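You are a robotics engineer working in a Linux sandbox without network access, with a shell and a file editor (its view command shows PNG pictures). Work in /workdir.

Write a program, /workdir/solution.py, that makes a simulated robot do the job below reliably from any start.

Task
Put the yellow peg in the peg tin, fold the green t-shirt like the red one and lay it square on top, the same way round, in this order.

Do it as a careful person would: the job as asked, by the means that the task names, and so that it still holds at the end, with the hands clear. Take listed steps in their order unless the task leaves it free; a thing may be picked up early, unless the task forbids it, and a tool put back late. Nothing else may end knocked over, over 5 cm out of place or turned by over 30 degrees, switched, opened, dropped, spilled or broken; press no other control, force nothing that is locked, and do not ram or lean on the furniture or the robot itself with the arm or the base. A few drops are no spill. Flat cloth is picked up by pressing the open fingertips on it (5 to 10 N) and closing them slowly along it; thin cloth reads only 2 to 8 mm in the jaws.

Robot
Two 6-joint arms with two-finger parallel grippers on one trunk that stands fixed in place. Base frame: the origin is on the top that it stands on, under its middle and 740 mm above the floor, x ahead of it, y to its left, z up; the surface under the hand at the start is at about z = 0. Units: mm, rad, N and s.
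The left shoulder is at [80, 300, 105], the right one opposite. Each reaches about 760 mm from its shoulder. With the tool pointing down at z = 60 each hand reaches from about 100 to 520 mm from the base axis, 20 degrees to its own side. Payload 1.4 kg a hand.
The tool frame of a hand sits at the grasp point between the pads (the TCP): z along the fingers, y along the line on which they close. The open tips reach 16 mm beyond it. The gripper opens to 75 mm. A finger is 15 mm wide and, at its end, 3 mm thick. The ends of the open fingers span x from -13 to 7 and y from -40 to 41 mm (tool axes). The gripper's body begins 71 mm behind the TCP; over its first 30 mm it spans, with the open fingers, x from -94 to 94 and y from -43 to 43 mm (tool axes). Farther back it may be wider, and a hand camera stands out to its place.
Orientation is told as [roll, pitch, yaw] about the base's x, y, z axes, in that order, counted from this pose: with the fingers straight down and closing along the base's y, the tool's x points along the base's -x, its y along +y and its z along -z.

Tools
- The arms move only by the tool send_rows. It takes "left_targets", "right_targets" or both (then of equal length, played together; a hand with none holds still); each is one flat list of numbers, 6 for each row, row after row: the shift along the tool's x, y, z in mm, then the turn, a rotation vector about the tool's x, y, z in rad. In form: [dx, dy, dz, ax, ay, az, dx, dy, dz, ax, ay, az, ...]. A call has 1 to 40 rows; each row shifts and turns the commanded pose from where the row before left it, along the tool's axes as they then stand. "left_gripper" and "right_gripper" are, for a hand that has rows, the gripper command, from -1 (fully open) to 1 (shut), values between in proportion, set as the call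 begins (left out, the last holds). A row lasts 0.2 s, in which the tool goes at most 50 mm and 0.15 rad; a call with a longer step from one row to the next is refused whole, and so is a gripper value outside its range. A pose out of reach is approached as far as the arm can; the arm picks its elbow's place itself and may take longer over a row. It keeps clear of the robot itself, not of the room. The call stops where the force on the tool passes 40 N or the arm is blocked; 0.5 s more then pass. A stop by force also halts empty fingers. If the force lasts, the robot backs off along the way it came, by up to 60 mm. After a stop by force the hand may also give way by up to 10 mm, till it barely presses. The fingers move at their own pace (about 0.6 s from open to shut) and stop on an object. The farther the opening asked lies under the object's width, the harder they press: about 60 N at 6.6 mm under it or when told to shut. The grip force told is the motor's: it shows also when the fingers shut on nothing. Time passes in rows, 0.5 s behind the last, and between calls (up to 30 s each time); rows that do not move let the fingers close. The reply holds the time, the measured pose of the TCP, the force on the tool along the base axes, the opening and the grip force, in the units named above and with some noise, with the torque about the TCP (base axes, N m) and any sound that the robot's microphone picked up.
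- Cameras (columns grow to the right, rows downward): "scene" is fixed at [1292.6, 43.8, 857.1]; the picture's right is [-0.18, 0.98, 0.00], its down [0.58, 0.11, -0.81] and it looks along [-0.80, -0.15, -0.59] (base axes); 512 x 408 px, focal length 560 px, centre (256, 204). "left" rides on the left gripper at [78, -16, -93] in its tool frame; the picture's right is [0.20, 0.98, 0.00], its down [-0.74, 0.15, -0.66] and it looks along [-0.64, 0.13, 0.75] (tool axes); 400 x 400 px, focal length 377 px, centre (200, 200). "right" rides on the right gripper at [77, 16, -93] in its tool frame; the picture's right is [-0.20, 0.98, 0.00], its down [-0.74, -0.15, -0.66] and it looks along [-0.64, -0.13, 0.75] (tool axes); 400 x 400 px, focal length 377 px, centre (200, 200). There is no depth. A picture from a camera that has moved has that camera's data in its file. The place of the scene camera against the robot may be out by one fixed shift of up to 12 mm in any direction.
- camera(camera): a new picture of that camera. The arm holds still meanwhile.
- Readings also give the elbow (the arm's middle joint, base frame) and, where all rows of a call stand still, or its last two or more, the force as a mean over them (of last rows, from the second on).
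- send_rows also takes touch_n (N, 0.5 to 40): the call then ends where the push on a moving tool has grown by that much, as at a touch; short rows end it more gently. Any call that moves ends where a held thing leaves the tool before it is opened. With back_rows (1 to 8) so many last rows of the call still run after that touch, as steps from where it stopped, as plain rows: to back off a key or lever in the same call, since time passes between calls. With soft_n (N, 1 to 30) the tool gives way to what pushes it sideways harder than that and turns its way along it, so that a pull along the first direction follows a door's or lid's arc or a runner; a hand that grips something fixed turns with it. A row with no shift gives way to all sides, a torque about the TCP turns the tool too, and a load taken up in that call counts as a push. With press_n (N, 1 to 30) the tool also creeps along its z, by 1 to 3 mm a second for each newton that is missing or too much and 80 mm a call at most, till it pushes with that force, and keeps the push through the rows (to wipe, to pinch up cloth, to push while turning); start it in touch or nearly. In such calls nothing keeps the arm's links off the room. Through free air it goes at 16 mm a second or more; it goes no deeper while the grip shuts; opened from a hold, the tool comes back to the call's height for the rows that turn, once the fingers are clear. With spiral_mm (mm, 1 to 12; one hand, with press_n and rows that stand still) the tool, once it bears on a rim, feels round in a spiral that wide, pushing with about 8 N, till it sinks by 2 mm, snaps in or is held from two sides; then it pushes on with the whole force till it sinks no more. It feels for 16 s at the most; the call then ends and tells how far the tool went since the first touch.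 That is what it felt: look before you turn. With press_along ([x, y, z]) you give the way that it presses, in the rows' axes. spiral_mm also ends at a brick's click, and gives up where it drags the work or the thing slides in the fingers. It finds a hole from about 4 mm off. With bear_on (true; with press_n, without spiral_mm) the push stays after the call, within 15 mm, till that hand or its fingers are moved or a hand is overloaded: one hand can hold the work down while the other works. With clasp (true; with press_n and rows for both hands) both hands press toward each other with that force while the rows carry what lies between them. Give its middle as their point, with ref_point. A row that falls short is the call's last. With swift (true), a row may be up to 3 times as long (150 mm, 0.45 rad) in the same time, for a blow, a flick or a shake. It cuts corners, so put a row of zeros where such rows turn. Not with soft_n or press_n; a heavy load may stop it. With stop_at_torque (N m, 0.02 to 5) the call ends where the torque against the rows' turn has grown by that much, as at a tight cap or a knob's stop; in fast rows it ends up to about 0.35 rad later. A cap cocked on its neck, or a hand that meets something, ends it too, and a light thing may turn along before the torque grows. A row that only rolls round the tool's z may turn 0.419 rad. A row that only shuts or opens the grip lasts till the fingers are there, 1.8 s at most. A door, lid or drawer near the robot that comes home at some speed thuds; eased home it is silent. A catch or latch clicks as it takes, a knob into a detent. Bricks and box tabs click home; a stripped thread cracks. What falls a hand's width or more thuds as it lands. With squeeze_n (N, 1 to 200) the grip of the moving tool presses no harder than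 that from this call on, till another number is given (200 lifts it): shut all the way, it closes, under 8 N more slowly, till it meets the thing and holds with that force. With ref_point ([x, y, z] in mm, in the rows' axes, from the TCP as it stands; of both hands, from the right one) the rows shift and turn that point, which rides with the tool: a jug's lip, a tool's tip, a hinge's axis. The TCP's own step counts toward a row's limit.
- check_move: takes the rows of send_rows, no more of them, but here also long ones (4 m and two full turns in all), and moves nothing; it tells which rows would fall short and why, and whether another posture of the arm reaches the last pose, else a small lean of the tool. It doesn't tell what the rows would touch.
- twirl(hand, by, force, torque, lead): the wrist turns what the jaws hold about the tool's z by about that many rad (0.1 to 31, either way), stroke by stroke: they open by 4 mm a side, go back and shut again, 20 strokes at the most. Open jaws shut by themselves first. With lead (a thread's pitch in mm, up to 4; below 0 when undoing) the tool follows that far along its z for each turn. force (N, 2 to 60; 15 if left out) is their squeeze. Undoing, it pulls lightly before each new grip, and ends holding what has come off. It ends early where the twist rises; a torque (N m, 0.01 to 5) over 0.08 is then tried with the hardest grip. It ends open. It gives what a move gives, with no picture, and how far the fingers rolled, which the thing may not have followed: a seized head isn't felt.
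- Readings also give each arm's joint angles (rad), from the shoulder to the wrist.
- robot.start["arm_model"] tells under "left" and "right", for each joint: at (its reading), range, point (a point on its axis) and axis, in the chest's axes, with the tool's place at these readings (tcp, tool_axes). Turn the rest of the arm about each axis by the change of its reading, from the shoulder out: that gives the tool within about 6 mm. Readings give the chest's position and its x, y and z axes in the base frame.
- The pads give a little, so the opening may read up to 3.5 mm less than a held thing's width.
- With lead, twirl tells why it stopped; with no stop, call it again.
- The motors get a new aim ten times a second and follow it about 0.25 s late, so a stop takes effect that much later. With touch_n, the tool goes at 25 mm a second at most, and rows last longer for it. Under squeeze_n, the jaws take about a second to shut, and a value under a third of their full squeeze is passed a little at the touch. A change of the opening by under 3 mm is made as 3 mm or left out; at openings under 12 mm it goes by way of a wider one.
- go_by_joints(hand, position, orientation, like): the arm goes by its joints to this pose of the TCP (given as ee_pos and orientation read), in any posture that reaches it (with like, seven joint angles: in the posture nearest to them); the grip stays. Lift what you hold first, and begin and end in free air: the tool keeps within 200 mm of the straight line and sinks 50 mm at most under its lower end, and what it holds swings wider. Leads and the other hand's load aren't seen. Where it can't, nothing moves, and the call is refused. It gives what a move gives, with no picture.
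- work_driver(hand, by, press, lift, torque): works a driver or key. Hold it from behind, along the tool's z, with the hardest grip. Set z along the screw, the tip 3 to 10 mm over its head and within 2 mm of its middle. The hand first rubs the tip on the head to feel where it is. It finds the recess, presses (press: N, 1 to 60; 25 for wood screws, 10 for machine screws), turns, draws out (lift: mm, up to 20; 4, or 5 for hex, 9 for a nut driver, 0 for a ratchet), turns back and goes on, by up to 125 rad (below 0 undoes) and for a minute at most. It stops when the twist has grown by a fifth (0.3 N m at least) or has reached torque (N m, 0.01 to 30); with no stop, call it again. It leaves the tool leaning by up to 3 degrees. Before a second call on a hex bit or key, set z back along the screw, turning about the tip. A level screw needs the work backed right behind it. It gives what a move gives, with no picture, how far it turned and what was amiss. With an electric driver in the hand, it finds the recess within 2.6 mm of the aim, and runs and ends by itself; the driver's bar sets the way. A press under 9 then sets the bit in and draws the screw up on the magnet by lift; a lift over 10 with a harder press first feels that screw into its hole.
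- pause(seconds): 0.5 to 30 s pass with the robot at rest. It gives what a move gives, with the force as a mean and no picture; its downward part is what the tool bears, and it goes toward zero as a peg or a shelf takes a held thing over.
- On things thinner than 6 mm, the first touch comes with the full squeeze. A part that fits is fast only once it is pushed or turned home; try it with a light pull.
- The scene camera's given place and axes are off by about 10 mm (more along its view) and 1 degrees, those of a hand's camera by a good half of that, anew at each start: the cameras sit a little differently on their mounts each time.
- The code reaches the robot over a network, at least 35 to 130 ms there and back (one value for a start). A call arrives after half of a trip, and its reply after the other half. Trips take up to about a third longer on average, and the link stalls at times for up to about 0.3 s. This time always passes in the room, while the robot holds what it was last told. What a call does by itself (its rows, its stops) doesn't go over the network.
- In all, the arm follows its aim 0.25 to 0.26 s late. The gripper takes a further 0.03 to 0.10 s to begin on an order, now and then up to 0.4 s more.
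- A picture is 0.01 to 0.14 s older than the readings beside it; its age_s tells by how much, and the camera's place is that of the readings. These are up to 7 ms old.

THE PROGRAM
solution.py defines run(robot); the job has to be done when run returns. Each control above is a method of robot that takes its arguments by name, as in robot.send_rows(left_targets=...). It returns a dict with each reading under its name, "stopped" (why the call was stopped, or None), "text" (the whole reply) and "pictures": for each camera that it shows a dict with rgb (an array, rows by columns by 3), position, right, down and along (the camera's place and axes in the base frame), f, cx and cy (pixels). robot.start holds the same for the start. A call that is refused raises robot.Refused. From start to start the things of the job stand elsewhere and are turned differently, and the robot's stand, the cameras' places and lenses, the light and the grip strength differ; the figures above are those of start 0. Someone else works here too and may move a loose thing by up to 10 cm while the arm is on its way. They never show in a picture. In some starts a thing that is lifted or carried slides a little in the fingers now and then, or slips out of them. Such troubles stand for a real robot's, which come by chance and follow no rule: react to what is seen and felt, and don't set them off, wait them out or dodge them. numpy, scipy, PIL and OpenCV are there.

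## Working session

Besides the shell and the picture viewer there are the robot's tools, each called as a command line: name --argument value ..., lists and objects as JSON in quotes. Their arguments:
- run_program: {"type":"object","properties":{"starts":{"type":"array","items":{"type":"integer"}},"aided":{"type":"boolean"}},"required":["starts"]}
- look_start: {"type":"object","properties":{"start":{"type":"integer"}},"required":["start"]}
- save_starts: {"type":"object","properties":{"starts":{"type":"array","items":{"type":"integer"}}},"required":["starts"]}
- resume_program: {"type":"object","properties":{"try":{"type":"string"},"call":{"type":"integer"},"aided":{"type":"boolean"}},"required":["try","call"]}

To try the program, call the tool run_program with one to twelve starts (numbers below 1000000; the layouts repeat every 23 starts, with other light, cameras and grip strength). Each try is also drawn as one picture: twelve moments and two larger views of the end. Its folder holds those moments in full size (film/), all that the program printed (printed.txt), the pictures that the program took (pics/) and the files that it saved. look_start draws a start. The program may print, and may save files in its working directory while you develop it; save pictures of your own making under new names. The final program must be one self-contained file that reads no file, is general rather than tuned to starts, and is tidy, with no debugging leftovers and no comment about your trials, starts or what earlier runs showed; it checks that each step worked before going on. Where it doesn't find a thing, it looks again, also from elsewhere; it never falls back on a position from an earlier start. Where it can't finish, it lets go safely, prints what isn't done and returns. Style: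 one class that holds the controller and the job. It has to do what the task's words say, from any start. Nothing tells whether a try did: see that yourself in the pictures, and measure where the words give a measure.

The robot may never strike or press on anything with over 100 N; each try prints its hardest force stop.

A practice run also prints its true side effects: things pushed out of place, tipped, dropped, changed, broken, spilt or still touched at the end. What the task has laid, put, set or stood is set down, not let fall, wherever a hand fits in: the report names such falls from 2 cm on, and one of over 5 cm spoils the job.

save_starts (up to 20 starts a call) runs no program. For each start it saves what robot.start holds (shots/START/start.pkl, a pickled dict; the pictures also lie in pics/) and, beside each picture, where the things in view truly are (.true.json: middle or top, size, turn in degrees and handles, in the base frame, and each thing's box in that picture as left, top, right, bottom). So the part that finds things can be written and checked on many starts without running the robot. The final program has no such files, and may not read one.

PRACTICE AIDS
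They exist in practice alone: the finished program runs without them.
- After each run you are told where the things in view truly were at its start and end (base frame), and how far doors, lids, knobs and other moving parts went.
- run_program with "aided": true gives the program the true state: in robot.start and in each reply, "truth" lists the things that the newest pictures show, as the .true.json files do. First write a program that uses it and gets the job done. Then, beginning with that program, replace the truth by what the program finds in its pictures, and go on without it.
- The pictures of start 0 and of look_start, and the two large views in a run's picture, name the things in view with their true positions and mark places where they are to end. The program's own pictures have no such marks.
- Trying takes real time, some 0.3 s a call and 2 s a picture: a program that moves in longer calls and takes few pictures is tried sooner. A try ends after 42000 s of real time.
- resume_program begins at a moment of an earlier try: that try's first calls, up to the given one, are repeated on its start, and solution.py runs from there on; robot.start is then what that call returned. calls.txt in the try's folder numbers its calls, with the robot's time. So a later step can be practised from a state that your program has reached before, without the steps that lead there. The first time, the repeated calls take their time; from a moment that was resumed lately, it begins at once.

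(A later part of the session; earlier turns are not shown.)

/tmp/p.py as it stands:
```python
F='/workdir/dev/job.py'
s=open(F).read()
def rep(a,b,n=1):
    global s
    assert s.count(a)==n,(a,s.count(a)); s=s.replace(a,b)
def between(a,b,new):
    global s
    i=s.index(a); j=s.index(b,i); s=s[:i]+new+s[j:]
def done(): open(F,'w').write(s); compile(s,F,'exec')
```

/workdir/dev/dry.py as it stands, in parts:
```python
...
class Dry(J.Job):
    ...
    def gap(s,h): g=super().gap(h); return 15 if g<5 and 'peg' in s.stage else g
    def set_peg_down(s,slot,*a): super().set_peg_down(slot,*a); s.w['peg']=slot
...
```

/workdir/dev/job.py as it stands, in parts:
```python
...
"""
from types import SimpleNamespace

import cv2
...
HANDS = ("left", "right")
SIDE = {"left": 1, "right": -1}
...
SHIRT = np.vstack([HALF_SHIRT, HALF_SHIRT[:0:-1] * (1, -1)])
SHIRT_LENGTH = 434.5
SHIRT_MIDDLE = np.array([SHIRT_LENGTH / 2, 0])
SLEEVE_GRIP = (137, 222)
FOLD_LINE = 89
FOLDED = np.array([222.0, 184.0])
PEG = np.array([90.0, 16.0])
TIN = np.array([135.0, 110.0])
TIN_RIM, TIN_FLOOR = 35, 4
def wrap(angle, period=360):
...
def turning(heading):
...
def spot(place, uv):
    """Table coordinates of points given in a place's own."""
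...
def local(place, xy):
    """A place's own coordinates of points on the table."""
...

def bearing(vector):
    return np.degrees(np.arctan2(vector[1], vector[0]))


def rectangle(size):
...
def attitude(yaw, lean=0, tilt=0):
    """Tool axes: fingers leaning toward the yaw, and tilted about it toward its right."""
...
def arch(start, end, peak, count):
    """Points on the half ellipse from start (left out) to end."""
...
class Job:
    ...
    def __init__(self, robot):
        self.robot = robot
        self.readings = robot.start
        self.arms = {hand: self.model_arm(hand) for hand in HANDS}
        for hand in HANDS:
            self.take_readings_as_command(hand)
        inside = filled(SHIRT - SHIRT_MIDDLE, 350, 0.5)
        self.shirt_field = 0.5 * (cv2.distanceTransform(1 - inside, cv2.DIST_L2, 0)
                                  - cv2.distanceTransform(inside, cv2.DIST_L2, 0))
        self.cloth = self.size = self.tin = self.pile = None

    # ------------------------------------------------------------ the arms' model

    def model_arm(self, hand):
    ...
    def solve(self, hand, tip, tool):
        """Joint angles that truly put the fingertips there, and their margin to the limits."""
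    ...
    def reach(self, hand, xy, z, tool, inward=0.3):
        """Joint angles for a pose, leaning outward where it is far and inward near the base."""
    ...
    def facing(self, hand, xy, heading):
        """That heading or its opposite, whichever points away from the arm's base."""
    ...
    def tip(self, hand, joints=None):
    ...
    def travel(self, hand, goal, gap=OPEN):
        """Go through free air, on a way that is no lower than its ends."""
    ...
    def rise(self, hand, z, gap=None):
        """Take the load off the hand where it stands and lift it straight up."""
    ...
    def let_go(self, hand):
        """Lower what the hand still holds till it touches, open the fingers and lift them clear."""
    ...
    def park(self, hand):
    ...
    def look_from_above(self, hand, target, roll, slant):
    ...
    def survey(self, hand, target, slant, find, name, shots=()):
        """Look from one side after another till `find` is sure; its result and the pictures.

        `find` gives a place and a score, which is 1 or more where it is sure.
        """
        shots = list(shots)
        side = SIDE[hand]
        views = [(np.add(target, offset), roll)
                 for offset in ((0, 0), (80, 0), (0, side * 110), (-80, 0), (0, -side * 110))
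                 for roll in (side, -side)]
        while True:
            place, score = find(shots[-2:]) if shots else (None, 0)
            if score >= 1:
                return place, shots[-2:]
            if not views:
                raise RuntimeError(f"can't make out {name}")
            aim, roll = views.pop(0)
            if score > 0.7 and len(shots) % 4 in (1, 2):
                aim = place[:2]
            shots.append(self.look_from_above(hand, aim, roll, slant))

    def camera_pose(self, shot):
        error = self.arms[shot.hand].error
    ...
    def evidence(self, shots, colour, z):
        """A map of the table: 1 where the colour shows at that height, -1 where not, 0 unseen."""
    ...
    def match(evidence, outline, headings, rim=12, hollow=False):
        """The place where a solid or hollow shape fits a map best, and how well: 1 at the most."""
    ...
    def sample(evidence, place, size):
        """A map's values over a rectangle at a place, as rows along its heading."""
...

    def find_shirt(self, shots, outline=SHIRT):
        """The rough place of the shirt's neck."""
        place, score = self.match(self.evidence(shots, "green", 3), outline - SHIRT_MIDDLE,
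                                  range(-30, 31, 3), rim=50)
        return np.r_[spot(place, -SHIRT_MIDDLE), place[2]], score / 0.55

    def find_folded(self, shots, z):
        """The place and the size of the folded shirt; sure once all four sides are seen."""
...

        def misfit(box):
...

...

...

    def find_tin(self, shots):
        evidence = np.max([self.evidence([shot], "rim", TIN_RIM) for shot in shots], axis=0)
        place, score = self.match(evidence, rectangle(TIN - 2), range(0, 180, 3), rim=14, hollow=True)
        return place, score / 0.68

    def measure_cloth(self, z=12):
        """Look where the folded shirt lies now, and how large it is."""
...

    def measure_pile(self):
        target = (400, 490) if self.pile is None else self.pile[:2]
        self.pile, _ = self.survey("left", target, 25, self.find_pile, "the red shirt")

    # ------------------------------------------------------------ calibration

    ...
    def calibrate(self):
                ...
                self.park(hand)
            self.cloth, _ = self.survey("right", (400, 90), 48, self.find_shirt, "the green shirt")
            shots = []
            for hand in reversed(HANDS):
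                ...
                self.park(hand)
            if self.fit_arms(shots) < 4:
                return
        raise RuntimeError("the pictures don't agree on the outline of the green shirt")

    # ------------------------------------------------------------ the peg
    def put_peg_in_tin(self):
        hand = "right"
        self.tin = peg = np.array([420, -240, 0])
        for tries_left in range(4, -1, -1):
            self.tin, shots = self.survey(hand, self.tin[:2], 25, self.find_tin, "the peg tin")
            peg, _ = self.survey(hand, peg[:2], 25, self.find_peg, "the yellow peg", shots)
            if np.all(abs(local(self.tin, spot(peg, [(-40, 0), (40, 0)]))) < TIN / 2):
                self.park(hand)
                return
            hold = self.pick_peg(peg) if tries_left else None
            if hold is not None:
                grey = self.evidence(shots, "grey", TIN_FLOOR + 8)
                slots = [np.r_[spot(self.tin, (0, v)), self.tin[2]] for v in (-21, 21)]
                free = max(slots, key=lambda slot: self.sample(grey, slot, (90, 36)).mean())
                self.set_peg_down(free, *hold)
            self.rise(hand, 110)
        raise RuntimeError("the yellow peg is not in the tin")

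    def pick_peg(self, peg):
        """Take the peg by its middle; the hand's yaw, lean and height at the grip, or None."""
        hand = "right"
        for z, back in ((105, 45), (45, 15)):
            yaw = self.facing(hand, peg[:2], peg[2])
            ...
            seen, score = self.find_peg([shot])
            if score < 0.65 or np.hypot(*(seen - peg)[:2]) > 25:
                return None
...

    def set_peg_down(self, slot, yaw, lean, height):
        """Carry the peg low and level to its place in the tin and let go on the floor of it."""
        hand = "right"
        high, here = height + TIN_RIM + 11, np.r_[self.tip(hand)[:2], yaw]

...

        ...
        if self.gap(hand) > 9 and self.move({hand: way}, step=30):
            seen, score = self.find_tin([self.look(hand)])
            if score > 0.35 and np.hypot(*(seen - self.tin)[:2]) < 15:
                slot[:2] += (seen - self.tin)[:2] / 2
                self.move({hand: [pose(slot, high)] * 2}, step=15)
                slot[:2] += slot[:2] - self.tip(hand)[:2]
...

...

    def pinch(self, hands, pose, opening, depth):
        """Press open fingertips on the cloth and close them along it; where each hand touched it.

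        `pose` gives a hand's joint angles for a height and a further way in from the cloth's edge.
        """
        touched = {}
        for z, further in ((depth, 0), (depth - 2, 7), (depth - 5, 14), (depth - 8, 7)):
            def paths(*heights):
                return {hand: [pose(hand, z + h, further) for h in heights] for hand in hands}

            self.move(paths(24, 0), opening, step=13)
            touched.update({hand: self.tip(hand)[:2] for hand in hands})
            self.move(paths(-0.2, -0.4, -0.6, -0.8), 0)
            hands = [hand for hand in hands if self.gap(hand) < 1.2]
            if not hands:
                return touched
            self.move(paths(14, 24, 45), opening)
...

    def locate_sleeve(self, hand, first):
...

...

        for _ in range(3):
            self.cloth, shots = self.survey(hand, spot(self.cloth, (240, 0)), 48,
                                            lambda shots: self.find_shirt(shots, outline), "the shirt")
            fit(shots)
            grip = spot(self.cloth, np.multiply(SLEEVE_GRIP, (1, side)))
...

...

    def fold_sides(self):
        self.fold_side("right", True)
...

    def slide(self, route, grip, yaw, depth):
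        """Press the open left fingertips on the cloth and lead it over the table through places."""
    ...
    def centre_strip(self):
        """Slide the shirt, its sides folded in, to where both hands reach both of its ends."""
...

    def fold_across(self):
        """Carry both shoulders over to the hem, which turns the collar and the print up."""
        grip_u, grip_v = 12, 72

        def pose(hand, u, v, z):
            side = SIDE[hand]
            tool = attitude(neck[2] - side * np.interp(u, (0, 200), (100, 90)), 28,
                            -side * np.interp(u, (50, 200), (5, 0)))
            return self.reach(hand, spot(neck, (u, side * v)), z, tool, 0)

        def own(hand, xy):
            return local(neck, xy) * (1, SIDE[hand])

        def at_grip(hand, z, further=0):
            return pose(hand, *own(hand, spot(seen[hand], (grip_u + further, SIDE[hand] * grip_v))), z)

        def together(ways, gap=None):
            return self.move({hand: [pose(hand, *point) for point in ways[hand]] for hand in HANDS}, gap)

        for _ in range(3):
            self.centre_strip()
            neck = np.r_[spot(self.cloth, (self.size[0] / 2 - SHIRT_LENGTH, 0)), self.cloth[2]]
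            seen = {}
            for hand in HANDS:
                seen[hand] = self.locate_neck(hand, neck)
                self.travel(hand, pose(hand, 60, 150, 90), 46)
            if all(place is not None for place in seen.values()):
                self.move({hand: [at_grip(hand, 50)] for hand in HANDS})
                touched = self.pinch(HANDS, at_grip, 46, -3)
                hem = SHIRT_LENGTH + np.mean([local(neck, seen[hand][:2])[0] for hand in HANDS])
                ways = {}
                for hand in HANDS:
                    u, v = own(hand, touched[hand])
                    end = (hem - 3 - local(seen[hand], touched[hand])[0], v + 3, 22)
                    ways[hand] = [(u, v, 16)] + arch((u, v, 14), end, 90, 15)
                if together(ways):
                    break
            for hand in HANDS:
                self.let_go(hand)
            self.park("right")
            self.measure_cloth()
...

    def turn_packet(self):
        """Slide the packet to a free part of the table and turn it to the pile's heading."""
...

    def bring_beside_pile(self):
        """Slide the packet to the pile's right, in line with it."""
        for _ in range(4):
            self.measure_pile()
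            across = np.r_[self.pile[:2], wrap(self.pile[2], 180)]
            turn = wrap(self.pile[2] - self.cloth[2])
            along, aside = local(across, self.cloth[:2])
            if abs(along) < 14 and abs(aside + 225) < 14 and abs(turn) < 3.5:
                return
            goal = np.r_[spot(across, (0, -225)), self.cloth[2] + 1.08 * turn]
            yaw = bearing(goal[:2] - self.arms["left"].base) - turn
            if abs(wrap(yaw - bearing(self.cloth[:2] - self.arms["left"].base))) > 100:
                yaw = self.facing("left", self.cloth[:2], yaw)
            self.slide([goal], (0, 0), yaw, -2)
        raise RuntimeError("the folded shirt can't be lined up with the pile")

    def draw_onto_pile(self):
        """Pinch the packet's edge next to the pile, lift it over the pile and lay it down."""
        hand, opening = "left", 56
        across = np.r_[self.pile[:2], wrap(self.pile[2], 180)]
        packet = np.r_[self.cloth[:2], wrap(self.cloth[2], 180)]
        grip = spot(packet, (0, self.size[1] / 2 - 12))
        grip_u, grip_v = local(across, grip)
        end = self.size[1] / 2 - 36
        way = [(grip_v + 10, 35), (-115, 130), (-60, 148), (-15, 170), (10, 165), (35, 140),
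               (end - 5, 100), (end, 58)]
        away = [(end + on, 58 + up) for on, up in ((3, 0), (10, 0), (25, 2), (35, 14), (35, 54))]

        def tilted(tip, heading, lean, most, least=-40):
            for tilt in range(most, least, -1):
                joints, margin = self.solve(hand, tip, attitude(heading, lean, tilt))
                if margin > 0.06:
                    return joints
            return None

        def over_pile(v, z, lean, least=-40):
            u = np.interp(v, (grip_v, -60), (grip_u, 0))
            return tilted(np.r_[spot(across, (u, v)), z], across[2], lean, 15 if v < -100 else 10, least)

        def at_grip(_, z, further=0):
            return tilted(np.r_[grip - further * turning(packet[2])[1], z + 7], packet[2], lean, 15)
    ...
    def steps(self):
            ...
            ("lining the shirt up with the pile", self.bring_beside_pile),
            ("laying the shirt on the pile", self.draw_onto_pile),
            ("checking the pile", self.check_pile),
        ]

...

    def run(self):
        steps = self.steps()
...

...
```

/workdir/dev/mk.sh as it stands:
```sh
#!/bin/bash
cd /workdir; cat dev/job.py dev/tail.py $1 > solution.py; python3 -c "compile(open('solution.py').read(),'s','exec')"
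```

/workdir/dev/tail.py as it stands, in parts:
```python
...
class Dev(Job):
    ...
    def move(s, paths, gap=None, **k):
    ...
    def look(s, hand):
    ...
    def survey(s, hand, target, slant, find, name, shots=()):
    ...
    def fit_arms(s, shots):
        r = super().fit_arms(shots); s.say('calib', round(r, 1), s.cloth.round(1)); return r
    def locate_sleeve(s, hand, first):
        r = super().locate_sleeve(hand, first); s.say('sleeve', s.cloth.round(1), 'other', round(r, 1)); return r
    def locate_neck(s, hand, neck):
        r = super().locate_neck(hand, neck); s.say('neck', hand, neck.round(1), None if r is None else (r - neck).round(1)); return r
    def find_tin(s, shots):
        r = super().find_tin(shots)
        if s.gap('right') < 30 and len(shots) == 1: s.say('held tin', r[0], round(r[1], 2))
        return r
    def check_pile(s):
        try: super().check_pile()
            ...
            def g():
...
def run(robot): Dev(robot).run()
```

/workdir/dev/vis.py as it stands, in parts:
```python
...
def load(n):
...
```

```bash
cd /workdir/dev && cat dry.py && cat stages.py && cat show.sh && python3 -c "
import pickle,numpy as np
L=pickle.load(open('layouts.pkl','rb'))
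print(type(L)); k=list(L)[0] if isinstance(L,dict) else 0
print(L[k])
"; ls ../runs | tail -30
```

```text
"""dry run of job.py: kinematics, self-collision model and a flat-colour renderer"""
import sys,pickle,time,numpy as np,cv2
sys.path.insert(0,'/workdir/dev')
import job as J, coll
from fake import Fake
from kin import Rot
LAY=pickle.load(open('/workdir/dev/layouts.pkl','rb'))
class Dry(J.Job):
    def __init__(s,robot,n):
        super().__init__(robot); L=LAY[n%23]; g=L['green t-shirt']; c=np.array(g['own_corners'])[:2,:2].mean(0); o=np.array(g['neck'][:2])
        P=lambda k,d=0:np.r_[L[k]['centre'][:2],L[k]['yaw']+d]
        s.w=dict(shirt=np.r_[o,J.bearing(c-o)],out=J.SHIRT.copy(),peg=P('yellow peg'),tin=P('peg tin',-90),pile=P('folded red t-shirt',-90),z=3); robot.camera=s.render; s.stage=''; s.looks=0; s.low={}
    def render(s,camera):
        a=s.arms[camera]; p,R=s.forward(a,s.joints(camera)); c=p+R@a.lens; A=R@a.lens_axes; im=np.zeros((400,400,3),'u1'); im[:]=(170,130,100); w=s.w; s.looks+=1
        def draw(poly,z,col):
            Q=np.vstack([np.linspace(a,b,20) for a,b in zip(poly,np.roll(poly,-1,0))]); Q=(np.c_[Q,np.full(len(Q),z)]-c)@A; Q=Q[Q[:,2]>20]
            if len(Q)>2: cv2.fillPoly(im,[((Q[:,:2]/Q[:,2:]*377+199.5)*16).astype('i4')],col,shift=4)
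        draw(J.spot(w['pile'],J.rectangle(np.array([222,178]))),32,(160,70,70)); draw(J.spot(w['pile'],J.rectangle(np.array([70,90]))+[60,0]),32,(220,215,200))
        if s.size is not None and s.size[0]>300: o=J.SHIRT-J.SHIRT_MIDDLE; o[:,1]=np.clip(o[:,1],-89,89); draw(J.spot(s.cloth,o),3,(60,110,70))
        elif s.size is not None: draw(J.spot(s.cloth,J.rectangle(s.size)),55 if s.stage[:2]=='ch' else 12,(60,110,70))
        else: draw(J.spot(w['shirt'],w['out']),3,(60,110,70))
        draw(J.spot(w['tin'],J.rectangle(J.TIN)),35,(120,120,120)); draw(J.spot(w['tin'],J.rectangle(np.array([90,34]))+[0,-28]),18,(170,130,100)); draw(J.spot(w['peg'],J.rectangle(J.PEG)),10,(200,170,40))
        return dict(pictures={camera:dict(rgb=im,position=c,right=A[:,0],down=A[:,1],along=A[:,2],f=377.,cx=200,cy=200)})
    def gap(s,h): g=super().gap(h); return 15 if g<5 and 'peg' in s.stage else g
    def set_peg_down(s,slot,*a): super().set_peg_down(slot,*a); s.w['peg']=slot
    def fold_side(s,h,first):
        super().fold_side(h,first); sg=J.SIDE[h]; o=s.w['out']; o[:,1]=sg*np.minimum(sg*o[:,1],89); s.w['shirt'][1]+=20*sg
    def survey(s,h,t,sl,find,name,shots=()):
        def f(x):
            r=find(x); print("     ",name,np.round(r[0]),round(r[1],2)) if V else 0; return r
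        return super().survey(h,t,sl,f,name,shots)
    def move(s,paths,*a,**k):
        n=len(s.robot.trace); r=super().move(paths,*a,**k)
        return r
    def steps(s):
        def wrap(n,f):
            def g():
                s.stage=n; t=time.time(); s.robot.tag=n; f(); print(f'  {n}: t={s.readings["time"]} cpu={time.time()-t:.1f} looks={s.looks}') if V else 0
            return n,g
        return [wrap(*x) for x in super().steps()]
import fake
V='-v' in sys.argv
for a in sys.argv[1:]:
    if a=='-v': continue
    n=int(a); r=Fake(n); r.tag=''; seen={}
    def pr(*x,r=r,seen=seen):
        k=(r.tag,x[0]); v=min(x[-1]) if 'near' in x[0] else -x[3]
        if k not in seen or v<seen[k][0]: seen[k]=(v,x[1:],r.r['left_ee_pos'],r.r['right_ee_pos'])
    fake.print=pr; print('==',n); j=Dry(r,n); j.run(); print('  time',r.r['time'],'looks',j.looks)
    for k,v in seen.items(): print('  ',k,v[1],np.round(v[2]),np.round(v[3]))
"""per run: strip, packet after the fold, before the draw, on the pile (red outline drawn), side view"""
from rl import *
cols=[]
for d in sys.argv[1:]:
    if not os.path.exists(d+'/end.pkl'): continue
    L=log(d); P=[e for e in L if 'p' in e]; st={s['stage']:s for s in (pickle.load(open(f,'rb')) for f in glob.glob(d+'/state_*.pkl'))}; END=pickle.load(open(d+'/end.pkl','rb')); col=[]
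    aim=lambda e:e['p'][:2]-e['R'][:2,2]*e['p'][2]/e['R'][2,2]
    def last(stage,pl): E=[e for e in P if e['stage']==stage and e['p'][2]>300 and np.hypot(*(aim(e)-pl[:2]))<170]; return E[-1] if E else None
    for stage,pl,z in(('folding the shirt across',st['turning the shirt']['cloth'],12),('lining the shirt up with the pile',np.r_[st['laying the shirt on the pile']['cloth'][:2],END['pile'][2]],12),('checking the pile',END['pile'],55)):
        e=last(stage,pl); im=ortho(e,pl,z,(135,120)) if e else np.zeros((270,240,3),'u1'); cv2.rectangle(im,(120-94,135-114),(120+94,135+114),(0,255,255),1); col.append(label(im,d[-3:]))
    E=[e for e in P if e['stage']=='side']; col.append(cv2.resize(cv2.imread(E[0]['file'])[20:300,40:360],(240,210),interpolation=cv2.INTER_AREA) if E else np.zeros((210,240,3),'u1')); cols.append(np.vstack(col))
    c,p=END['cloth'],END['pile']; print(d[-3:],'off',J.local(p,c[:2]).round(),round(J.wrap(c[2]-p[2])),'size',END['size'].round(),'before',J.local(np.r_[p[:2],J.wrap(p[2],180)],st['laying the shirt on the pile']['cloth'][:2]).round(),round(J.wrap(st['laying the shirt on the pile']['cloth'][2]-p[2])),st['laying the shirt on the pile']['size'].round(),'pile',p.round(),open(d+'/out.txt').read().strip().split('\n')[-1][:50])
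cv2.imwrite('/workdir/view/t.png',np.hstack(cols))
#!/bin/bash
# show.sh dir from to
awk -v a="$2" -v b="${3:-ZZZ}" '$0~a{p=1} $0~b{p=0} p' $1/out.txt | sed -e 's/ t=[0-9.]* w=[0-9]*//' -e 's/\. / /g' -e 's/\.\]/]/g' -e 's/  */ /g' -e 's/\[ /[/g' | cut -c1-200
<class 'dict'>
{'yellow peg': {'name': 'yellow peg', 'centre': [463.0, -185.0, 8.0], 'size': [90.0, 16.0, 16.0], 'yaw': -22.0, 'tilt': 0, 'foot_top_z': [0.0, 16.0]}, 'camp tin': {'name': 'camp tin', 'top': [386.0, -327.0, 4.0], 'size': [104.0, 129.0], 'yaw': 112.0}, 'green t-shirt': {'name': 'green t-shirt', 'centre': [419.0, 60.0, 2.0], 'corners': [[304.0, 312.0, 3.0], [304.0, -192.0, 3.0], [650.0, -106.0, 2.0], [650.0, 227.0, 2.0]], 'top_z': 8.0, 'own_corners': [[650.0, 227.0, 2.0], [650.0, -106.0, 2.0], [304.0, -192.0, 3.0], [304.0, 312.0, 3.0]], 'lies_open': 1.0, 'neck': [216.0, 60.0, 2.0], 'box': [0, 0, 206, 324]}, 'peg tin': {'name': 'peg tin', 'centre': [386.0, -327.0, 18.0], 'size': [110.0, 135.0, 35.0], 'yaw': 112.0, 'tilt': 0, 'foot_top_z': [0.0, 35.0]}, 'dolly peg': {'name': 'dolly peg', 'centre': [405.0, -361.0, 12.0], 'size': [90.0, 16.0, 16.0], 'yaw': -158.0, 'tilt': 0, 'foot_top_z': [4.0, 20.0]}, 'folded red t-shirt': {'name': 'folded red t-shirt', 'centre': [502.0, 479.0, 31.0], 'size': [189.0, 229.0, 21.0], 'yaw': 98.0, 'tilt': 0, 'foot_top_z': [21.0, 42.0], 'box': [318, 140, 400, 299]}, 'folded blue t-shirt': {'name': 'folded blue t-shirt', 'centre': [500.0, 482.0, 10.0], 'size': [189.0, 229.0, 21.0], 'yaw': 96.0, 'tilt': 0, 'foot_top_z': [-2.0, 22.0], 'box': [324, 130, 400, 178]}, 'lamp battery': {'name': 'lamp battery', 'centre': [320.0, -620.0, 141.0], 'size': [40.0, 52.0, 42.0], 'yaw': 94.0, 'tilt': 0, 'foot_top_z': [120.0, 162.0]}, 'battery charger': {'name': 'battery charger', 'centre': [490.0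, -680.0, 150.0], 'size': [140.0, 120.0, 60.0], 'yaw': -90.0, 'tilt': 0, 'foot_top_z': [120.0, 180.0]}, 'kitchen scale': {'name': 'kitchen scale', 'centre': [170.0, -680.0, 129.0], 'size': [170.0, 220.0, 18.0], 'yaw': 180.0, 'tilt': 0, 'foot_top_z': [120.0, 138.0]}, 'kitchen scale tare button': {'name': 'kitchen scale tare button', 'centre': [115.0, -594.0, 139.0], 'handles': [[115.0, -594.0, 141.0]], 'moves': 'slides', 'axis': [0.0, 0.0, -1.0], 'now': -0.0, 'shut_open': [0.0, 2.0]}}
022_start308
022_start309
022_start312
022_start316
022_start319
022_start321
023_start400
023_start402
023_start405
023_start408
023_start409
023_start410
023_start412
023_start414
023_start416
023_start417
023_start418
023_start420
024_start461
024_start464
024_start465
024_start467
024_start468
024_start470
024_start472
024_start473
024_start475
024_start476
024_start480
024_start482
```

```bash
cd /workdir/dev && python3 -c "
import pickle,numpy as np
import job as J
L=pickle.load(open('layouts.pkl','rb'))
for k in range(23):
    l=L[k]; g=l['green t-shirt']; p=l['folded red t-shirt']; t=l['peg tin']
    pile=np.r_[p['centre'][:2],p['yaw']-90]
    across=np.r_[pile[:2],J.wrap(pile[2],180)]
    c=J.spot(across,J.rectangle(np.array([229,189])))
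    st=J.spot(across,J.rectangle(np.array([215,190]))+[0,-225])
    hem=max(x[0] for x in g['own_corners'])
    print(k,'neck',g['neck'][:2],'hem',hem,'pile',pile,'pilefar',c[:,0].max().round(),'stagefar',st[:,0].max().round(),'stage',J.spot(across,(0,-225)).round(),'tin',t['centre'][:2],t['yaw'])
"; cat ../runs/024_start464/out.txt | grep -n "find\|=====" | tail -30; ./show.sh ../runs/024_start467 ===== | head -30
```

```text
0 neck [216.0, 60.0] hem 650.0 pile [502. 479.   8.] pilefar 629.0 stagefar 653.0 stage [533. 256.] tin [386.0, -327.0] 112.0
1 neck [125.0, 80.0] hem 566.0 pile [439. 394.  -1.] pilefar 555.0 stagefar 544.0 stage [435. 169.] tin [369.0, -279.0] 101.0
2 neck [134.0, 28.0] hem 569.0 pile [320. 418.   6.] pilefar 444.0 stagefar 460.0 stage [344. 194.] tin [428.0, -303.0] 96.0
3 neck [93.0, 54.0] hem 532.0 pile [444. 461.  14.] pilefar 578.0 stagefar 626.0 stage [498. 243.] tin [492.0, -324.0] 95.0
4 neck [155.0, 197.0] hem 599.0 pile [460. 587.  34.] pilefar 608.0 stagefar 728.0 stage [586. 400.] tin [326.0, -231.0] 99.0
5 neck [163.0, 133.0] hem 599.0 pile [375. 580.  13.] pilefar 508.0 stagefar 552.0 stage [426. 361.] tin [286.0, -239.0] 84.0
6 neck [258.0, 14.0] hem 695.0 pile [366. 442. -20.] pilefar 506.0 stagefar 423.0 stage [289. 231.] tin [359.0, -364.0] 106.0
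7 neck [145.0, 163.0] hem 585.0 pile [422. 504.  12.] pilefar 554.0 stagefar 594.0 stage [469. 284.] tin [326.0, -161.0] 94.0
8 neck [183.0, 148.0] hem 623.0 pile [495. 546.   2.] pilefar 613.0 stagefar 614.0 stage [503. 321.] tin [391.0, -140.0] 93.0
9 neck [126.0, 150.0] hem 568.0 pile [226. 561.  17.] pilefar 363.0 stagefar 422.0 stage [292. 346.] tin [307.0, -227.0] 50.0
10 neck [152.0, 134.0] hem 593.0 pile [480. 574.  14.] pilefar 614.0 stagefar 662.0 stage [534. 356.] tin [302.0, -185.0] 91.0
11 neck [143.0, 8.0] hem 586.0 pile [362. 424.  -9.] pilefar 490.0 stagefar 448.0 stage [327. 202.] tin [385.0, -307.0] 68.0
12 neck [142.0, 42.0] hem 586.0 pile [362. 487. -19.] pilefar 501.0 stagefar 421.0 stage [289. 274.] tin [351.0, -311.0] 124.0
13 neck [128.0, 167.0] hem 566.0 pile [388. 554. -11.] pilefar 518.0 stagefar 469.0 stage [345. 333.] tin [308.0, -237.0] 71.0
14 neck [232.0, 61.0] hem 677.0 pile [431. 445.  25.] pilefar 575.0 stagefar 664.0 stage [526. 241.] tin [478.0, -224.0] 78.0
15 neck [123.0, 158.0] hem 567.0 pile [231. 582.  11.] pilefar 361.0 stagefar 398.0 stage [274. 361.] tin [347.0, -225.0] 119.0
16 neck [143.0, 148.0] hem 578.0 pile [453. 532.  28.] pilefar 598.0 stagefar 698.0 stage [559. 333.] tin [317.0, -258.0] 102.0
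17 neck [152.0, 184.0] hem 591.0 pile [321. 568.   6.] pilefar 445.0 stagefar 461.0 stage [345. 344.] tin [469.0, -116.0] 96.0
18 neck [153.0, 129.0] hem 598.0 pile [449. 556. -30.] pilefar 595.0 stagefar 477.0 stage [336. 361.] tin [312.0, -202.0] 112.0
19 neck [119.0, 45.0] hem 565.0 pile [486. 396.   4.] pilefar 607.0 stagefar 616.0 stage [502. 172.] tin [352.0, -314.0] 55.0
20 neck [122.0, 175.0] hem 563.0 pile [381. 565.   1.] pilefar 497.0 stagefar 494.0 stage [385. 340.] tin [404.0, -212.0] 94.0
21 neck [127.0, 183.0] hem 573.0 pile [323. 544.  -1.] pilefar 439.0 stagefar 428.0 stage [319. 319.] tin [395.0, -203.0] 111.0
22 neck [136.0, 184.0] hem 582.0 pile [467. 524.   8.] pilefar 594.0 stagefar 618.0 stage [498. 301.] tin [262.0, -186.0] 66.0
1:#0 t=0.0 w=0 ===== looking over the table
2:#4 t=10.4 w=32 find the green shirt pic 1 [189.4 250.   -9. ] 1.02
6:#22 t=59.1 w=174 ===== putting the peg in the tin
7:#24 t=62.0 w=182 find the peg tin pic 10 [ 328. -230.    9.] 1.28
8:#24 t=62.0 w=182 find the yellow peg pic 10 [ 504. -174.   44.] 1.21
19:#40 t=89.3 w=279 find the peg tin pic 14 [ 328. -230.    9.] 1.39
20:#40 t=89.3 w=280 find the yellow peg pic 14 [ 332. -208.    8.] 1.17
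21:#41 t=92.1 w=287 ===== folding the sides in
22:#43 t=94.7 w=297 find the shirt pic 15 [155.  195.4  -3. ] 1.28
29:#56 t=127.0 w=679 find the shirt pic 19 [157.  177.4  -3. ] 1.11
36:#69 t=152.3 w=886 find the folded shirt pic 23 [370.4 174.4  -5.4 419.2 174. ] 0.9
37:#71 t=160.3 w=905 find the folded shirt pic 24 [364.8 175.6  -5.3 422.9 174. ] 1
38:#71 t=160.3 w=905 ===== folding the shirt across
43:#78 t=175.4 w=1075 find the folded shirt pic 25 [377.4  66.4   0.5 435.5 170.8] 1
56:#93 t=210.6 w=1819 find the folded shirt pic 29 [512.8  71.8 181.9 214.9 180.6] 1
57:#93 t=210.6 w=1819 ===== turning the shirt
58:#95 t=213.0 w=1830 find the red shirt pic 30 [456. 590.  38.] 0.91
59:#97 t=220.9 w=1857 find the red shirt pic 31 [456. 586.  35.] 1.18
64:#104 t=242.0 w=2344 find the folded shirt pic 32 [401.6 152.3  33.2 215.4 185.9] 1
65:#104 t=242.0 w=2344 ===== lining the shirt up with the pile
66:#106 t=244.4 w=2351 find the red shirt pic 33 [458. 590.  35.] 1.06
71:#113 t=262.6 w=2645 find the folded shirt pic 34 [566.5 390.3  32.5 163.6 185.5] 1
72:#115 t=264.3 w=2651 find the red shirt pic 35 [454. 588.  35.] 1.04
77:#122 t=280.4 w=2873 find the folded shirt pic 36 [584.9 397.   32.5 152.  187.3] 1
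78:#124 t=282.0 w=2878 find the red shirt pic 37 [458. 590.  35.] 1.07
79:#124 t=282.0 w=2878 ===== laying the shirt on the pile
85:#131 t=297.3 w=3066 ===== checking the pile
86:#133 t=301.3 w=3075 find the folded shirt pic 39 [474.6 584.8  25.1 209.  188.6] 1
#0 ===== looking over the table
#4 find the green shirt pic 1 [167.9 218.7 -6 ] 0.83
#5 travel right [172 -56 232] err [84 71 89] F [0 1 2] gap 75.0
#5 !! None ["right hand out of reach, approached as far as the arm can: row 5 (row 5: the arm would meet the robot's body; short by 20.0 mm and 0.017 rad)"]
#6 travel right [172 -56 232] err [84 71 89] F [2 0 2] gap 75.0
#6 !! None ["right hand out of reach, approached as far as the arm can: row 1 (row 1: the arm would meet the robot's body; short by 24.0 mm and 0.052 rad)"]
Stopped: the right arm is blocked on its way Not done: looking over the table, putting the peg in the tin, folding the sides in, folding the shirt across, turning the shirt, lining the shirt up with t
```

```bash
cd /workdir/dev && cp job.py job_024.py && for s in 473 475 480 476; do tail -n 3 ../runs/024_start$s/out.txt | cut -c1-250; done; grep -h "pinch" ../runs/024_start4{61,64,65,68,70,72,82}/out.txt | grep -v "gap [345][0-9]" | awk '{print $4,$5,$NF}' | tr '\n' ';'; echo; grep -h "held tin" ../runs/024*/out.txt | cut -c1-100
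```

```text
#6 t=13.4 w=44 travel right [177. -58. 251.] err [104.  65. 134.] F [6. 2. 5.] gap 75.1
#6 t=13.4 w=44 !! None ["right hand out of reach, approached as far as the arm can: row 1 (row 1: the arm would meet the robot's body; short by 25.0 mm and 0.035 rad)"]
Stopped: the right arm is blocked on its way. Not done: looking over the table, putting the peg in the tin, folding the sides in, folding the shirt across, turning the shirt, lining the shirt up with the pile, laying the shirt on the pile, checking t
Stopped: the right arm is blocked on its way. Not done: looking over the table, putting the peg in the tin, folding the sides in, folding the shirt across, turning the shirt, lining the shirt up with the pile, laying the shirt on the pile, checking t
#8 t=16.3 w=49 let_go right [ 179. -165.  100.] err [0. 0. 0.] F [1. 0. 1.] gap 74.9
The right hand could not withdraw: the right hand can't reach [ 179. -165.  130.].
#6 t=13.7 w=43 travel right [172. -54. 232.] err [98. 72. 90.] F [1. 0. 1.] gap 75.1
#6 t=13.7 w=43 !! None ["right hand out of reach, approached as far as the arm can: row 1 (row 1: the arm would meet the robot's body; short by 24.0 mm and 0.052 rad)"]
Stopped: the right arm is blocked on its way. Not done: looking over the table, putting the peg in the tin, folding the sides in, folding the shirt across, turning the shirt, lining the shirt up with the pile, laying the shirt on the pile, checking t
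#90 t=199.3 w=653 find the yellow peg pic 27 [ 462. -204.  124.] 1.14
#91 t=201.9 w=658 rise right [ 265. -295.  235.] err [-0.  1. -2.] F [ 1. -2. -2.] gap 75.0
Stopped: the yellow peg is not in the tin. Not done: putting the peg in the tin, folding the sides in, folding the shirt across, turning the shirt, lining the shirt up with the pile, laying the shirt on the pile, checking the pile.
pinch right 3.6;pinch left 3.2;pinch left 2.4;pinch right 3.2;pinch left 5.6;pinch right 3.4;pinch left 3.1;pinch left 2.8;pinch right 4.0;pinch left 5.3;pinch right 3.2;pinch left 2.7;pinch left 3.1;pinch right 2.7;pinch left 4.4;pinch right 0.0;pinch right 3.2;pinch left 3.0;pinch left 2.8;pinch right 3.2;pinch left 4.2;pinch right 3.4;pinch left 3.0;pinch left 3.0;pinch right 2.7;pinch left 5.3;pinch right 3.4;pinch left 3.6;pinch left 2.7;pinch right 3.4;pinch left 5.8;pinch right 2.5;pinch left 2.9;pinch left 2.9;pinch right 3.1;pinch left 6.1;
#36 t=81.5 w=249 held tin [ 368. -280.   12.] 0.69
#34 t=78.4 w=236 held tin [ 324. -234.   12.] 0.54
#36 t=89.8 w=254 held tin [ 284. -236.  174.] 0.6
#36 t=88.2 w=251 held tin [ 390. -138.    3.] 0.5
#34 t=80.0 w=228 held tin [ 298. -184.    3.] 0.46
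#34 t=78.3 w=256 held tin [ 352. -312.   36.] 0.7
#36 t=86.7 w=255 held tin [ 302. -244.  102.] 0.51
#52 t=119.2 w=369 held tin [ 300. -242.  102.] 0.53
#68 t=152.2 w=483 held tin [ 302. -244.  102.] 0.52
#84 t=185.3 w=602 held tin [ 302. -244.  102.] 0.52
#34 t=81.3 w=268 held tin [ 260. -182.  156.] 0.6
```

```bash
cd /workdir/dev && cat > /tmp/e1.py <<'EOF'
exec(open('/tmp/p.py').read())
rep("self.cloth = self.size = self.tin = self.pile = None","self.cloth = self.size = self.tin = self.pile = self.table_end = None")
# survey
rep("""            shots.append(self.look_from_above(hand, aim, roll, slant))

    def camera_pose""","""            with suppress(RuntimeError):
                shots.append(self.look_from_above(hand, aim, roll, slant))

    def camera_pose""")
rep("from types import SimpleNamespace\n","from contextlib import suppress\nfrom types import SimpleNamespace\n")
between("    def find_shirt(","    def find_folded(",'''    def find_shirt(self, shots, outline):
        place, score = self.match(self.evidence(shots, "green", 3), outline - SHIRT_MIDDLE,
                                  range(-30, 31, 3), rim=50)
        return place, score / 0.55

''')
rep('''    def find_tin(self, shots):''','''    def find_tin(self, shots, headings=range(0, 180, 3)):''')
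rep('''rectangle(TIN - 2), range(0, 180, 3), rim=14''','''rectangle(TIN - 2), headings, rim=14''')
rep('''    def measure_cloth(self, z=12):''','''    def measure_shirt(self, hand, target, outline=SHIRT):
        """Look roughly where the neck of the spread shirt lies; the pictures that show it."""
        middle, shots = self.survey(hand, target, 48, lambda shots: self.find_shirt(shots, outline),
                                    "the green shirt")
        self.cloth = np.r_[spot(middle, -SHIRT_MIDDLE), middle[2]]
        return shots

    def measure_cloth(self, z=12):''')
rep('''            self.cloth, _ = self.survey("right", (400, 90), 48, self.find_shirt, "the green shirt")
''','''            self.measure_shirt("right", (400, 90))
''')
rep('''            if self.fit_arms(shots) < 4:
                return
''','''            if self.fit_arms(shots) < 4:
                self.table_end = spot(self.cloth, SHIRT)[:, 0].max()
                return
''')
rep('''self.find_pile, "the red shirt")
''','''self.find_pile, "the red shirt")
        self.table_end = max(self.table_end, *spot(self.pile, rectangle(FOLDED))[:, 0])
''')
# peg
between("        self.tin = peg = np.array([420, -240, 0])","    def pick_peg(",'''        self.tin = peg = np.array([420, -240, 0])
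        carried = False
        for tries_left in range(4, -1, -1):
            before = self.tin
            self.tin, shots = self.survey(hand, self.tin[:2], 25, self.find_tin, "the peg tin")
            peg, _ = self.survey(hand, peg[:2], 25, self.find_peg, "the yellow peg", shots)
            if np.all(abs(local(self.tin, spot(peg, [(-40, 0), (40, 0)]))) < TIN / 2):
                self.park(hand)
                return
            hold = self.pick_peg(peg) if tries_left else None
            if hold is not None:
                grey = self.evidence(shots, "grey", TIN_FLOOR + 8)
                slots = [np.r_[spot(self.tin, (0, v)), self.tin[2]] for v in (-21, 21)]
                free = max(slots, key=lambda slot: self.sample(grey, slot, (90, 36)).mean())
                self.set_peg_down(free, *hold, confirmed=carried and distance(before, self.tin) < 10)
                carried = True
            self.rise(hand, 110)
        raise RuntimeError("the yellow peg is not in the tin")

''')
rep("np.hypot(*(seen - peg)[:2]) > 25","distance(seen, peg) > 25")
rep('''def bearing(vector):''','''def distance(a, b):
    return np.hypot(*(a[:2] - b[:2]))


def bearing(vector):''')
rep('''    def set_peg_down(self, slot, yaw, lean, height):
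        """Carry the peg low and level to its place in the tin and let go on the floor of it."""
''','''    def set_peg_down(self, slot, yaw, lean, height, confirmed):
        """Carry the peg low and level to its place in the tin and let go on the floor of it.

        If the tin isn't there on arrival, the peg is put back, unless a second survey has
        confirmed where the tin stands.
        """
''')
rep('''            seen, score = self.find_tin([self.look(hand)])
            if score > 0.35 and np.hypot(*(seen - self.tin)[:2]) < 15:
                slot[:2] += (seen - self.tin)[:2] / 2
''','''            seen, score = self.find_tin([self.look(hand)], self.tin[2] + np.arange(-15, 16, 3))
            there = score > 0.35 and distance(seen, self.tin) < 15
            if there or confirmed:
                slot[:2] += there * (seen - self.tin)[:2] / 2
''')
# pinch
between("    def pinch(","    def locate_sleeve(",'''    def pinch(self, hands, pose, opening, depth):
        """Press open fingertips on the cloth and close them along it.

        `pose` gives a hand's joint angles for a height. Returns where each hand touched the
        cloth, or None unless they all hold it.
        """
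        def paths(*heights):
            return {hand: [pose(hand, depth + height) for height in heights] for hand in hands}

        if not self.move(paths(24, 0), opening, step=13):
            return None
        touched = {hand: self.tip(hand)[:2] for hand in hands}
        self.move(paths(-0.2, -0.4, -0.6, -0.8), 0)
        return touched if all(1.2 < self.gap(hand) < 17 for hand in hands) else None

''')
rep('''            self.cloth, shots = self.survey(hand, spot(self.cloth, (240, 0)), 48,
                                            lambda shots: self.find_shirt(shots, outline), "the shirt")
''','''            shots = self.measure_shirt(hand, spot(self.cloth, (240, 0)), outline)
''')
between("    def fold_side(","    def fold_sides(",'''    def sleeve_grip(self, hand):
        """Where to pinch a sleeve: at its cuff, or as far in as keeps the fingers off the tin."""
        for grip in SLEEVE_GRIP - np.outer(range(8), (2, 5)):
            finger = spot(self.cloth, (grip + (0, 20)) * (1, SIDE[hand]))
            if np.hypot(*np.maximum(abs(local(self.tin, finger)) - TIN / 2, 0)) > 24:
                break
        return grip

    def fold_side(self, hand, first):
        """Carry a sleeve over the shirt's back, so that the whole side folds in behind it."""
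        side = SIDE[hand]

        def pose(u, v, z):
            return self.reach(hand, spot(self.cloth, (u, side * v)), z, attitude(self.cloth[2]))

        for attempt in range(4):
            spare = FOLD_LINE - self.locate_sleeve(hand, first)
            if not first and abs(spare) > 30:
                raise RuntimeError("the first side of the green shirt hasn't stayed folded")
            line = FOLD_LINE + (0 if first else np.clip(spare, -8, 8))
            grip = self.sleeve_grip(hand) - (0, 5 * attempt)
            self.travel(hand, pose(*grip, 50), 40)
            touched = self.pinch([hand], lambda _, z: pose(*grip, z), 40, -8 - 2.5 * attempt)
            if touched:
                u, v = local(self.cloth, touched[hand]) * (1, side)
                end_u, end_v = u - 17, 2 * line - v + 44
                way = [(u, v, 14)] + arch((u, v, 14), (end_u, end_v, 16), 58, 6)
                if self.move({hand: [pose(*point) for point in way]}, step=140, turn=0.42, swift=True):
                    break
            self.let_go(hand)
        else:
            raise RuntimeError(f"the fingers keep no hold of the {hand} sleeve")
        away = ((3, 17), (9, 17), (25, 18), (45, 22), (60, 35), (65, 70))
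        self.move({hand: [pose(end_u, end_v - on, z) for on, z in away]}, 18)
        self.rise(hand, 110)
        self.park(hand)

''')
between("    def fold_across(","    def turn_packet(",'''    def fold_across(self):
        """Carry both shoulders over to the hem, which turns the collar and the print up."""
        def pose(hand, u, v, z):
            side = SIDE[hand]
            tool = attitude(neck[2] - side * np.interp(u, (0, 200), (100, 90)), 28,
                            -side * np.interp(u, (50, 200), (5, 0)))
            return self.reach(hand, spot(neck, (u, side * v)), z, tool, 0)

        def own(hand, xy):
            return local(neck, xy) * (1, SIDE[hand])

        def at_grip(hand, z):
            grip = spot(seen[hand], (12 + 4 * attempt, SIDE[hand] * 72))
            return pose(hand, *own(hand, grip), z)

        def together(ways, gap=None):
            return self.move({hand: [pose(hand, *point) for point in ways[hand]] for hand in HANDS}, gap)

        for attempt in range(4):
            self.centre_strip()
            neck = np.r_[spot(self.cloth, (self.size[0] / 2 - SHIRT_LENGTH, 0)), self.cloth[2]]
            seen, touched = {}, None
            for hand in HANDS:
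                seen[hand] = self.locate_neck(hand, neck)
                self.travel(hand, pose(hand, 60, 150, 90), 46)
            if all(place is not None for place in seen.values()):
                self.move({hand: [at_grip(hand, 50)] for hand in HANDS})
                touched = self.pinch(HANDS, at_grip, 46, -3 - 2.5 * attempt)
            if touched:
                hem = SHIRT_LENGTH + np.mean([local(neck, seen[hand][:2])[0] for hand in HANDS])
                ways = {}
                for hand in HANDS:
                    u, v = own(hand, touched[hand])
                    end = (hem - 3 - local(seen[hand], touched[hand])[0], v + 3, 22)
                    ways[hand] = [(u, v, 16)] + arch((u, v, 14), end, 90, 15)
                if together(ways):
                    break
            for hand in HANDS:
                self.let_go(hand)
            self.park("right")
            self.measure_cloth()
        else:
            raise RuntimeError("the shoulders can't be carried to the hem")
        away = np.array([(3, 0, 0), (9, 0, 0), (25, 0, 1), (40, 0, 11), (45, 0, 48), (0, 90, 68)])
        together({hand: ways[hand][-1] + away for hand in HANDS}, 20)
        self.park("right")
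        self.cloth = np.r_[spot(neck, (SHIRT_LENGTH - FOLDED[0] / 2 + 15, 0)), neck[2] + 180]
        self.size = FOLDED
        self.check_packet()

    def check_packet(self):
        self.measure_cloth()
        if np.any(abs(self.size - FOLDED) > 40):
            raise RuntimeError("the green shirt doesn't lie folded to the size of the red one")

''')
between("    def bring_beside_pile(","    def check_pile(",'''    def bring_beside_pile(self):
        """Slide the packet to the pile's right: in line with it, as far as the table's end allows."""
        for _ in range(4):
            self.measure_pile()
            across = np.r_[self.pile[:2], wrap(self.pile[2], 180)]
            overhang = spot(across, rectangle(FOLDED) + BESIDE)[:, 0].max() - self.table_end
            beside = BESIDE - (max(0, overhang - 30) / turning(across[2])[0, 0], 0)
            turn = wrap(self.pile[2] - self.cloth[2])
            if np.all(abs(local(across, self.cloth[:2]) - beside) < 14) and abs(turn) < 3.5:
                return
            goal = np.r_[spot(across, beside), self.cloth[2] + 1.08 * turn]
            yaw = bearing(goal[:2] - self.arms["left"].base) - turn
            if abs(wrap(yaw - bearing(self.cloth[:2] - self.arms["left"].base))) > 100:
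                yaw = self.facing("left", self.cloth[:2], yaw)
            self.slide([goal], (0, 0), yaw, -2)
        raise RuntimeError("the folded shirt can't be lined up with the pile")

    def draw_onto_pile(self, depth):
        """Pinch the packet's edge next to the pile, lift it over the pile and lay it down."""
        hand, opening = "left", 56
        across = np.r_[self.pile[:2], wrap(self.pile[2], 180)]
        packet = np.r_[self.cloth[:2], wrap(self.cloth[2], 180)]
        grip = spot(packet, (0, self.size[1] / 2 - 12))
        grip_u, grip_v = local(across, grip)
        end = self.size[1] / 2 - 36
        way = [(grip_u, grip_v + 10, 35), (0, -115, 130), (0, -60, 148), (0, -15, 170), (0, 10, 165),
               (0, 35, 140), (0, end - 5, 100), (0, end, 58)]
        away = [(0, end + on, 58 + up) for on, up in ((3, 0), (10, 0), (25, 2), (35, 14), (35, 54))]

        def tilted(tip, heading, lean, most, least=-40):
            for tilt in range(most, least, -1):
                joints, margin = self.solve(hand, tip, attitude(heading, lean, tilt))
                if margin > 0.06:
                    return joints
            return None

        def over_pile(u, v, z, lean, least=-40):
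            return tilted(np.r_[spot(across, (u, v)), z], across[2], lean, 15 if v < -100 else 10, least)

        def at_grip(_, z):
            return tilted(np.r_[grip, z + 7], packet[2], lean, 15)

        lean = next((lean for least in (-5, -15, -25, -35) for lean in range(0, 35, 2)
                     if all(over_pile(*point, lean, least) is not None for point in way + away)), None)
        if lean is None or at_grip(hand, 75) is None:
            raise RuntimeError("the pile is out of reach")
        self.travel(hand, at_grip(hand, 75), opening)
        if not (self.pinch([hand], at_grip, opening, depth)
                and self.move({hand: [over_pile(*point, lean) for point in way]}, step=33)):
            self.let_go(hand)
            return False
        self.move({hand: [over_pile(*point, lean) for point in away]}, 30)
        self.rise(hand, 140)
        return True

    def lay_on_pile(self):
        for attempt in range(3):
            if self.draw_onto_pile(-10 - 3 * attempt):
                self.cloth = self.pile
                return
            self.check_packet()
            self.bring_beside_pile()
        raise RuntimeError("the fingers keep no hold of the folded shirt")

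''')
rep('''FOLDED = np.array([222.0, 184.0])
''','''FOLDED = np.array([222.0, 184.0])
BESIDE = np.array([0.0, -225.0])
''')
rep('''("laying the shirt on the pile", self.draw_onto_pile)''','''("laying the shirt on the pile", self.lay_on_pile)''')
between("        for hand in HANDS:\n            try:\n                if self.tip(hand)[2] < 120","    def run(self):",'''        for hand in HANDS:
            busy = self.tip(hand)[2] < 120 or self.gap(hand) < 17
            for action in [self.let_go] * int(busy) + [self.park]:
                try:
                    action(hand)
                except (RuntimeError, self.robot.Refused) as trouble:
                    print(f"Trouble while withdrawing: {trouble}.")

''')
done()
EOF
python3 /tmp/e1.py && python3 - <<'EOF'
s=open('/workdir/dev/dry.py').read()
s=s.replace("def set_peg_down(s,slot,*a): super().set_peg_down(slot,*a)","def set_peg_down(s,slot,*a,**k): super().set_peg_down(slot,*a,**k)")
open('/workdir/dev/dry.py','w').write(s)
s=open('/workdir/dev/tail.py').read()
s=s.replace("def find_tin(s, shots):\n        r = super().find_tin(shots)","def find_tin(s, shots, *a):\n        r = super().find_tin(shots, *a)")
open('/workdir/dev/tail.py','w').write(s)
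EOF
cd /workdir; nproc; (timeout 560 python3 dev/dry.py 4 16 7 8 > /tmp/d1.txt 2>&1 & timeout 560 python3 dev/dry.py 3 10 13 15 > /tmp/d2.txt 2>&1; wait); cat /tmp/d1.txt /tmp/d2.txt
```

```text
2
== 4
The peg is in the tin and the green shirt lies folded on the red one.
  time 267.0 looks 31
== 16
The peg is in the tin and the green shirt lies folded on the red one.
  time 264.0 looks 30
== 7
The peg is in the tin and the green shirt lies folded on the red one.
  time 271.2 looks 31
== 8
The peg is in the tin and the green shirt lies folded on the red one.
  time 272.8 looks 31
== 3
The peg is in the tin and the green shirt lies folded on the red one.
  time 248.8 looks 29
== 10
The peg is in the tin and the green shirt lies folded on the red one.
  time 264.8 looks 30
== 13
The peg is in the tin and the green shirt lies folded on the red one.
  time 274.0 looks 32
== 15
The peg is in the tin and the green shirt lies folded on the red one.
  time 275.0 looks 32
```

```bash
cd /workdir && dev/mk.sh
```

```text
(no output)
```

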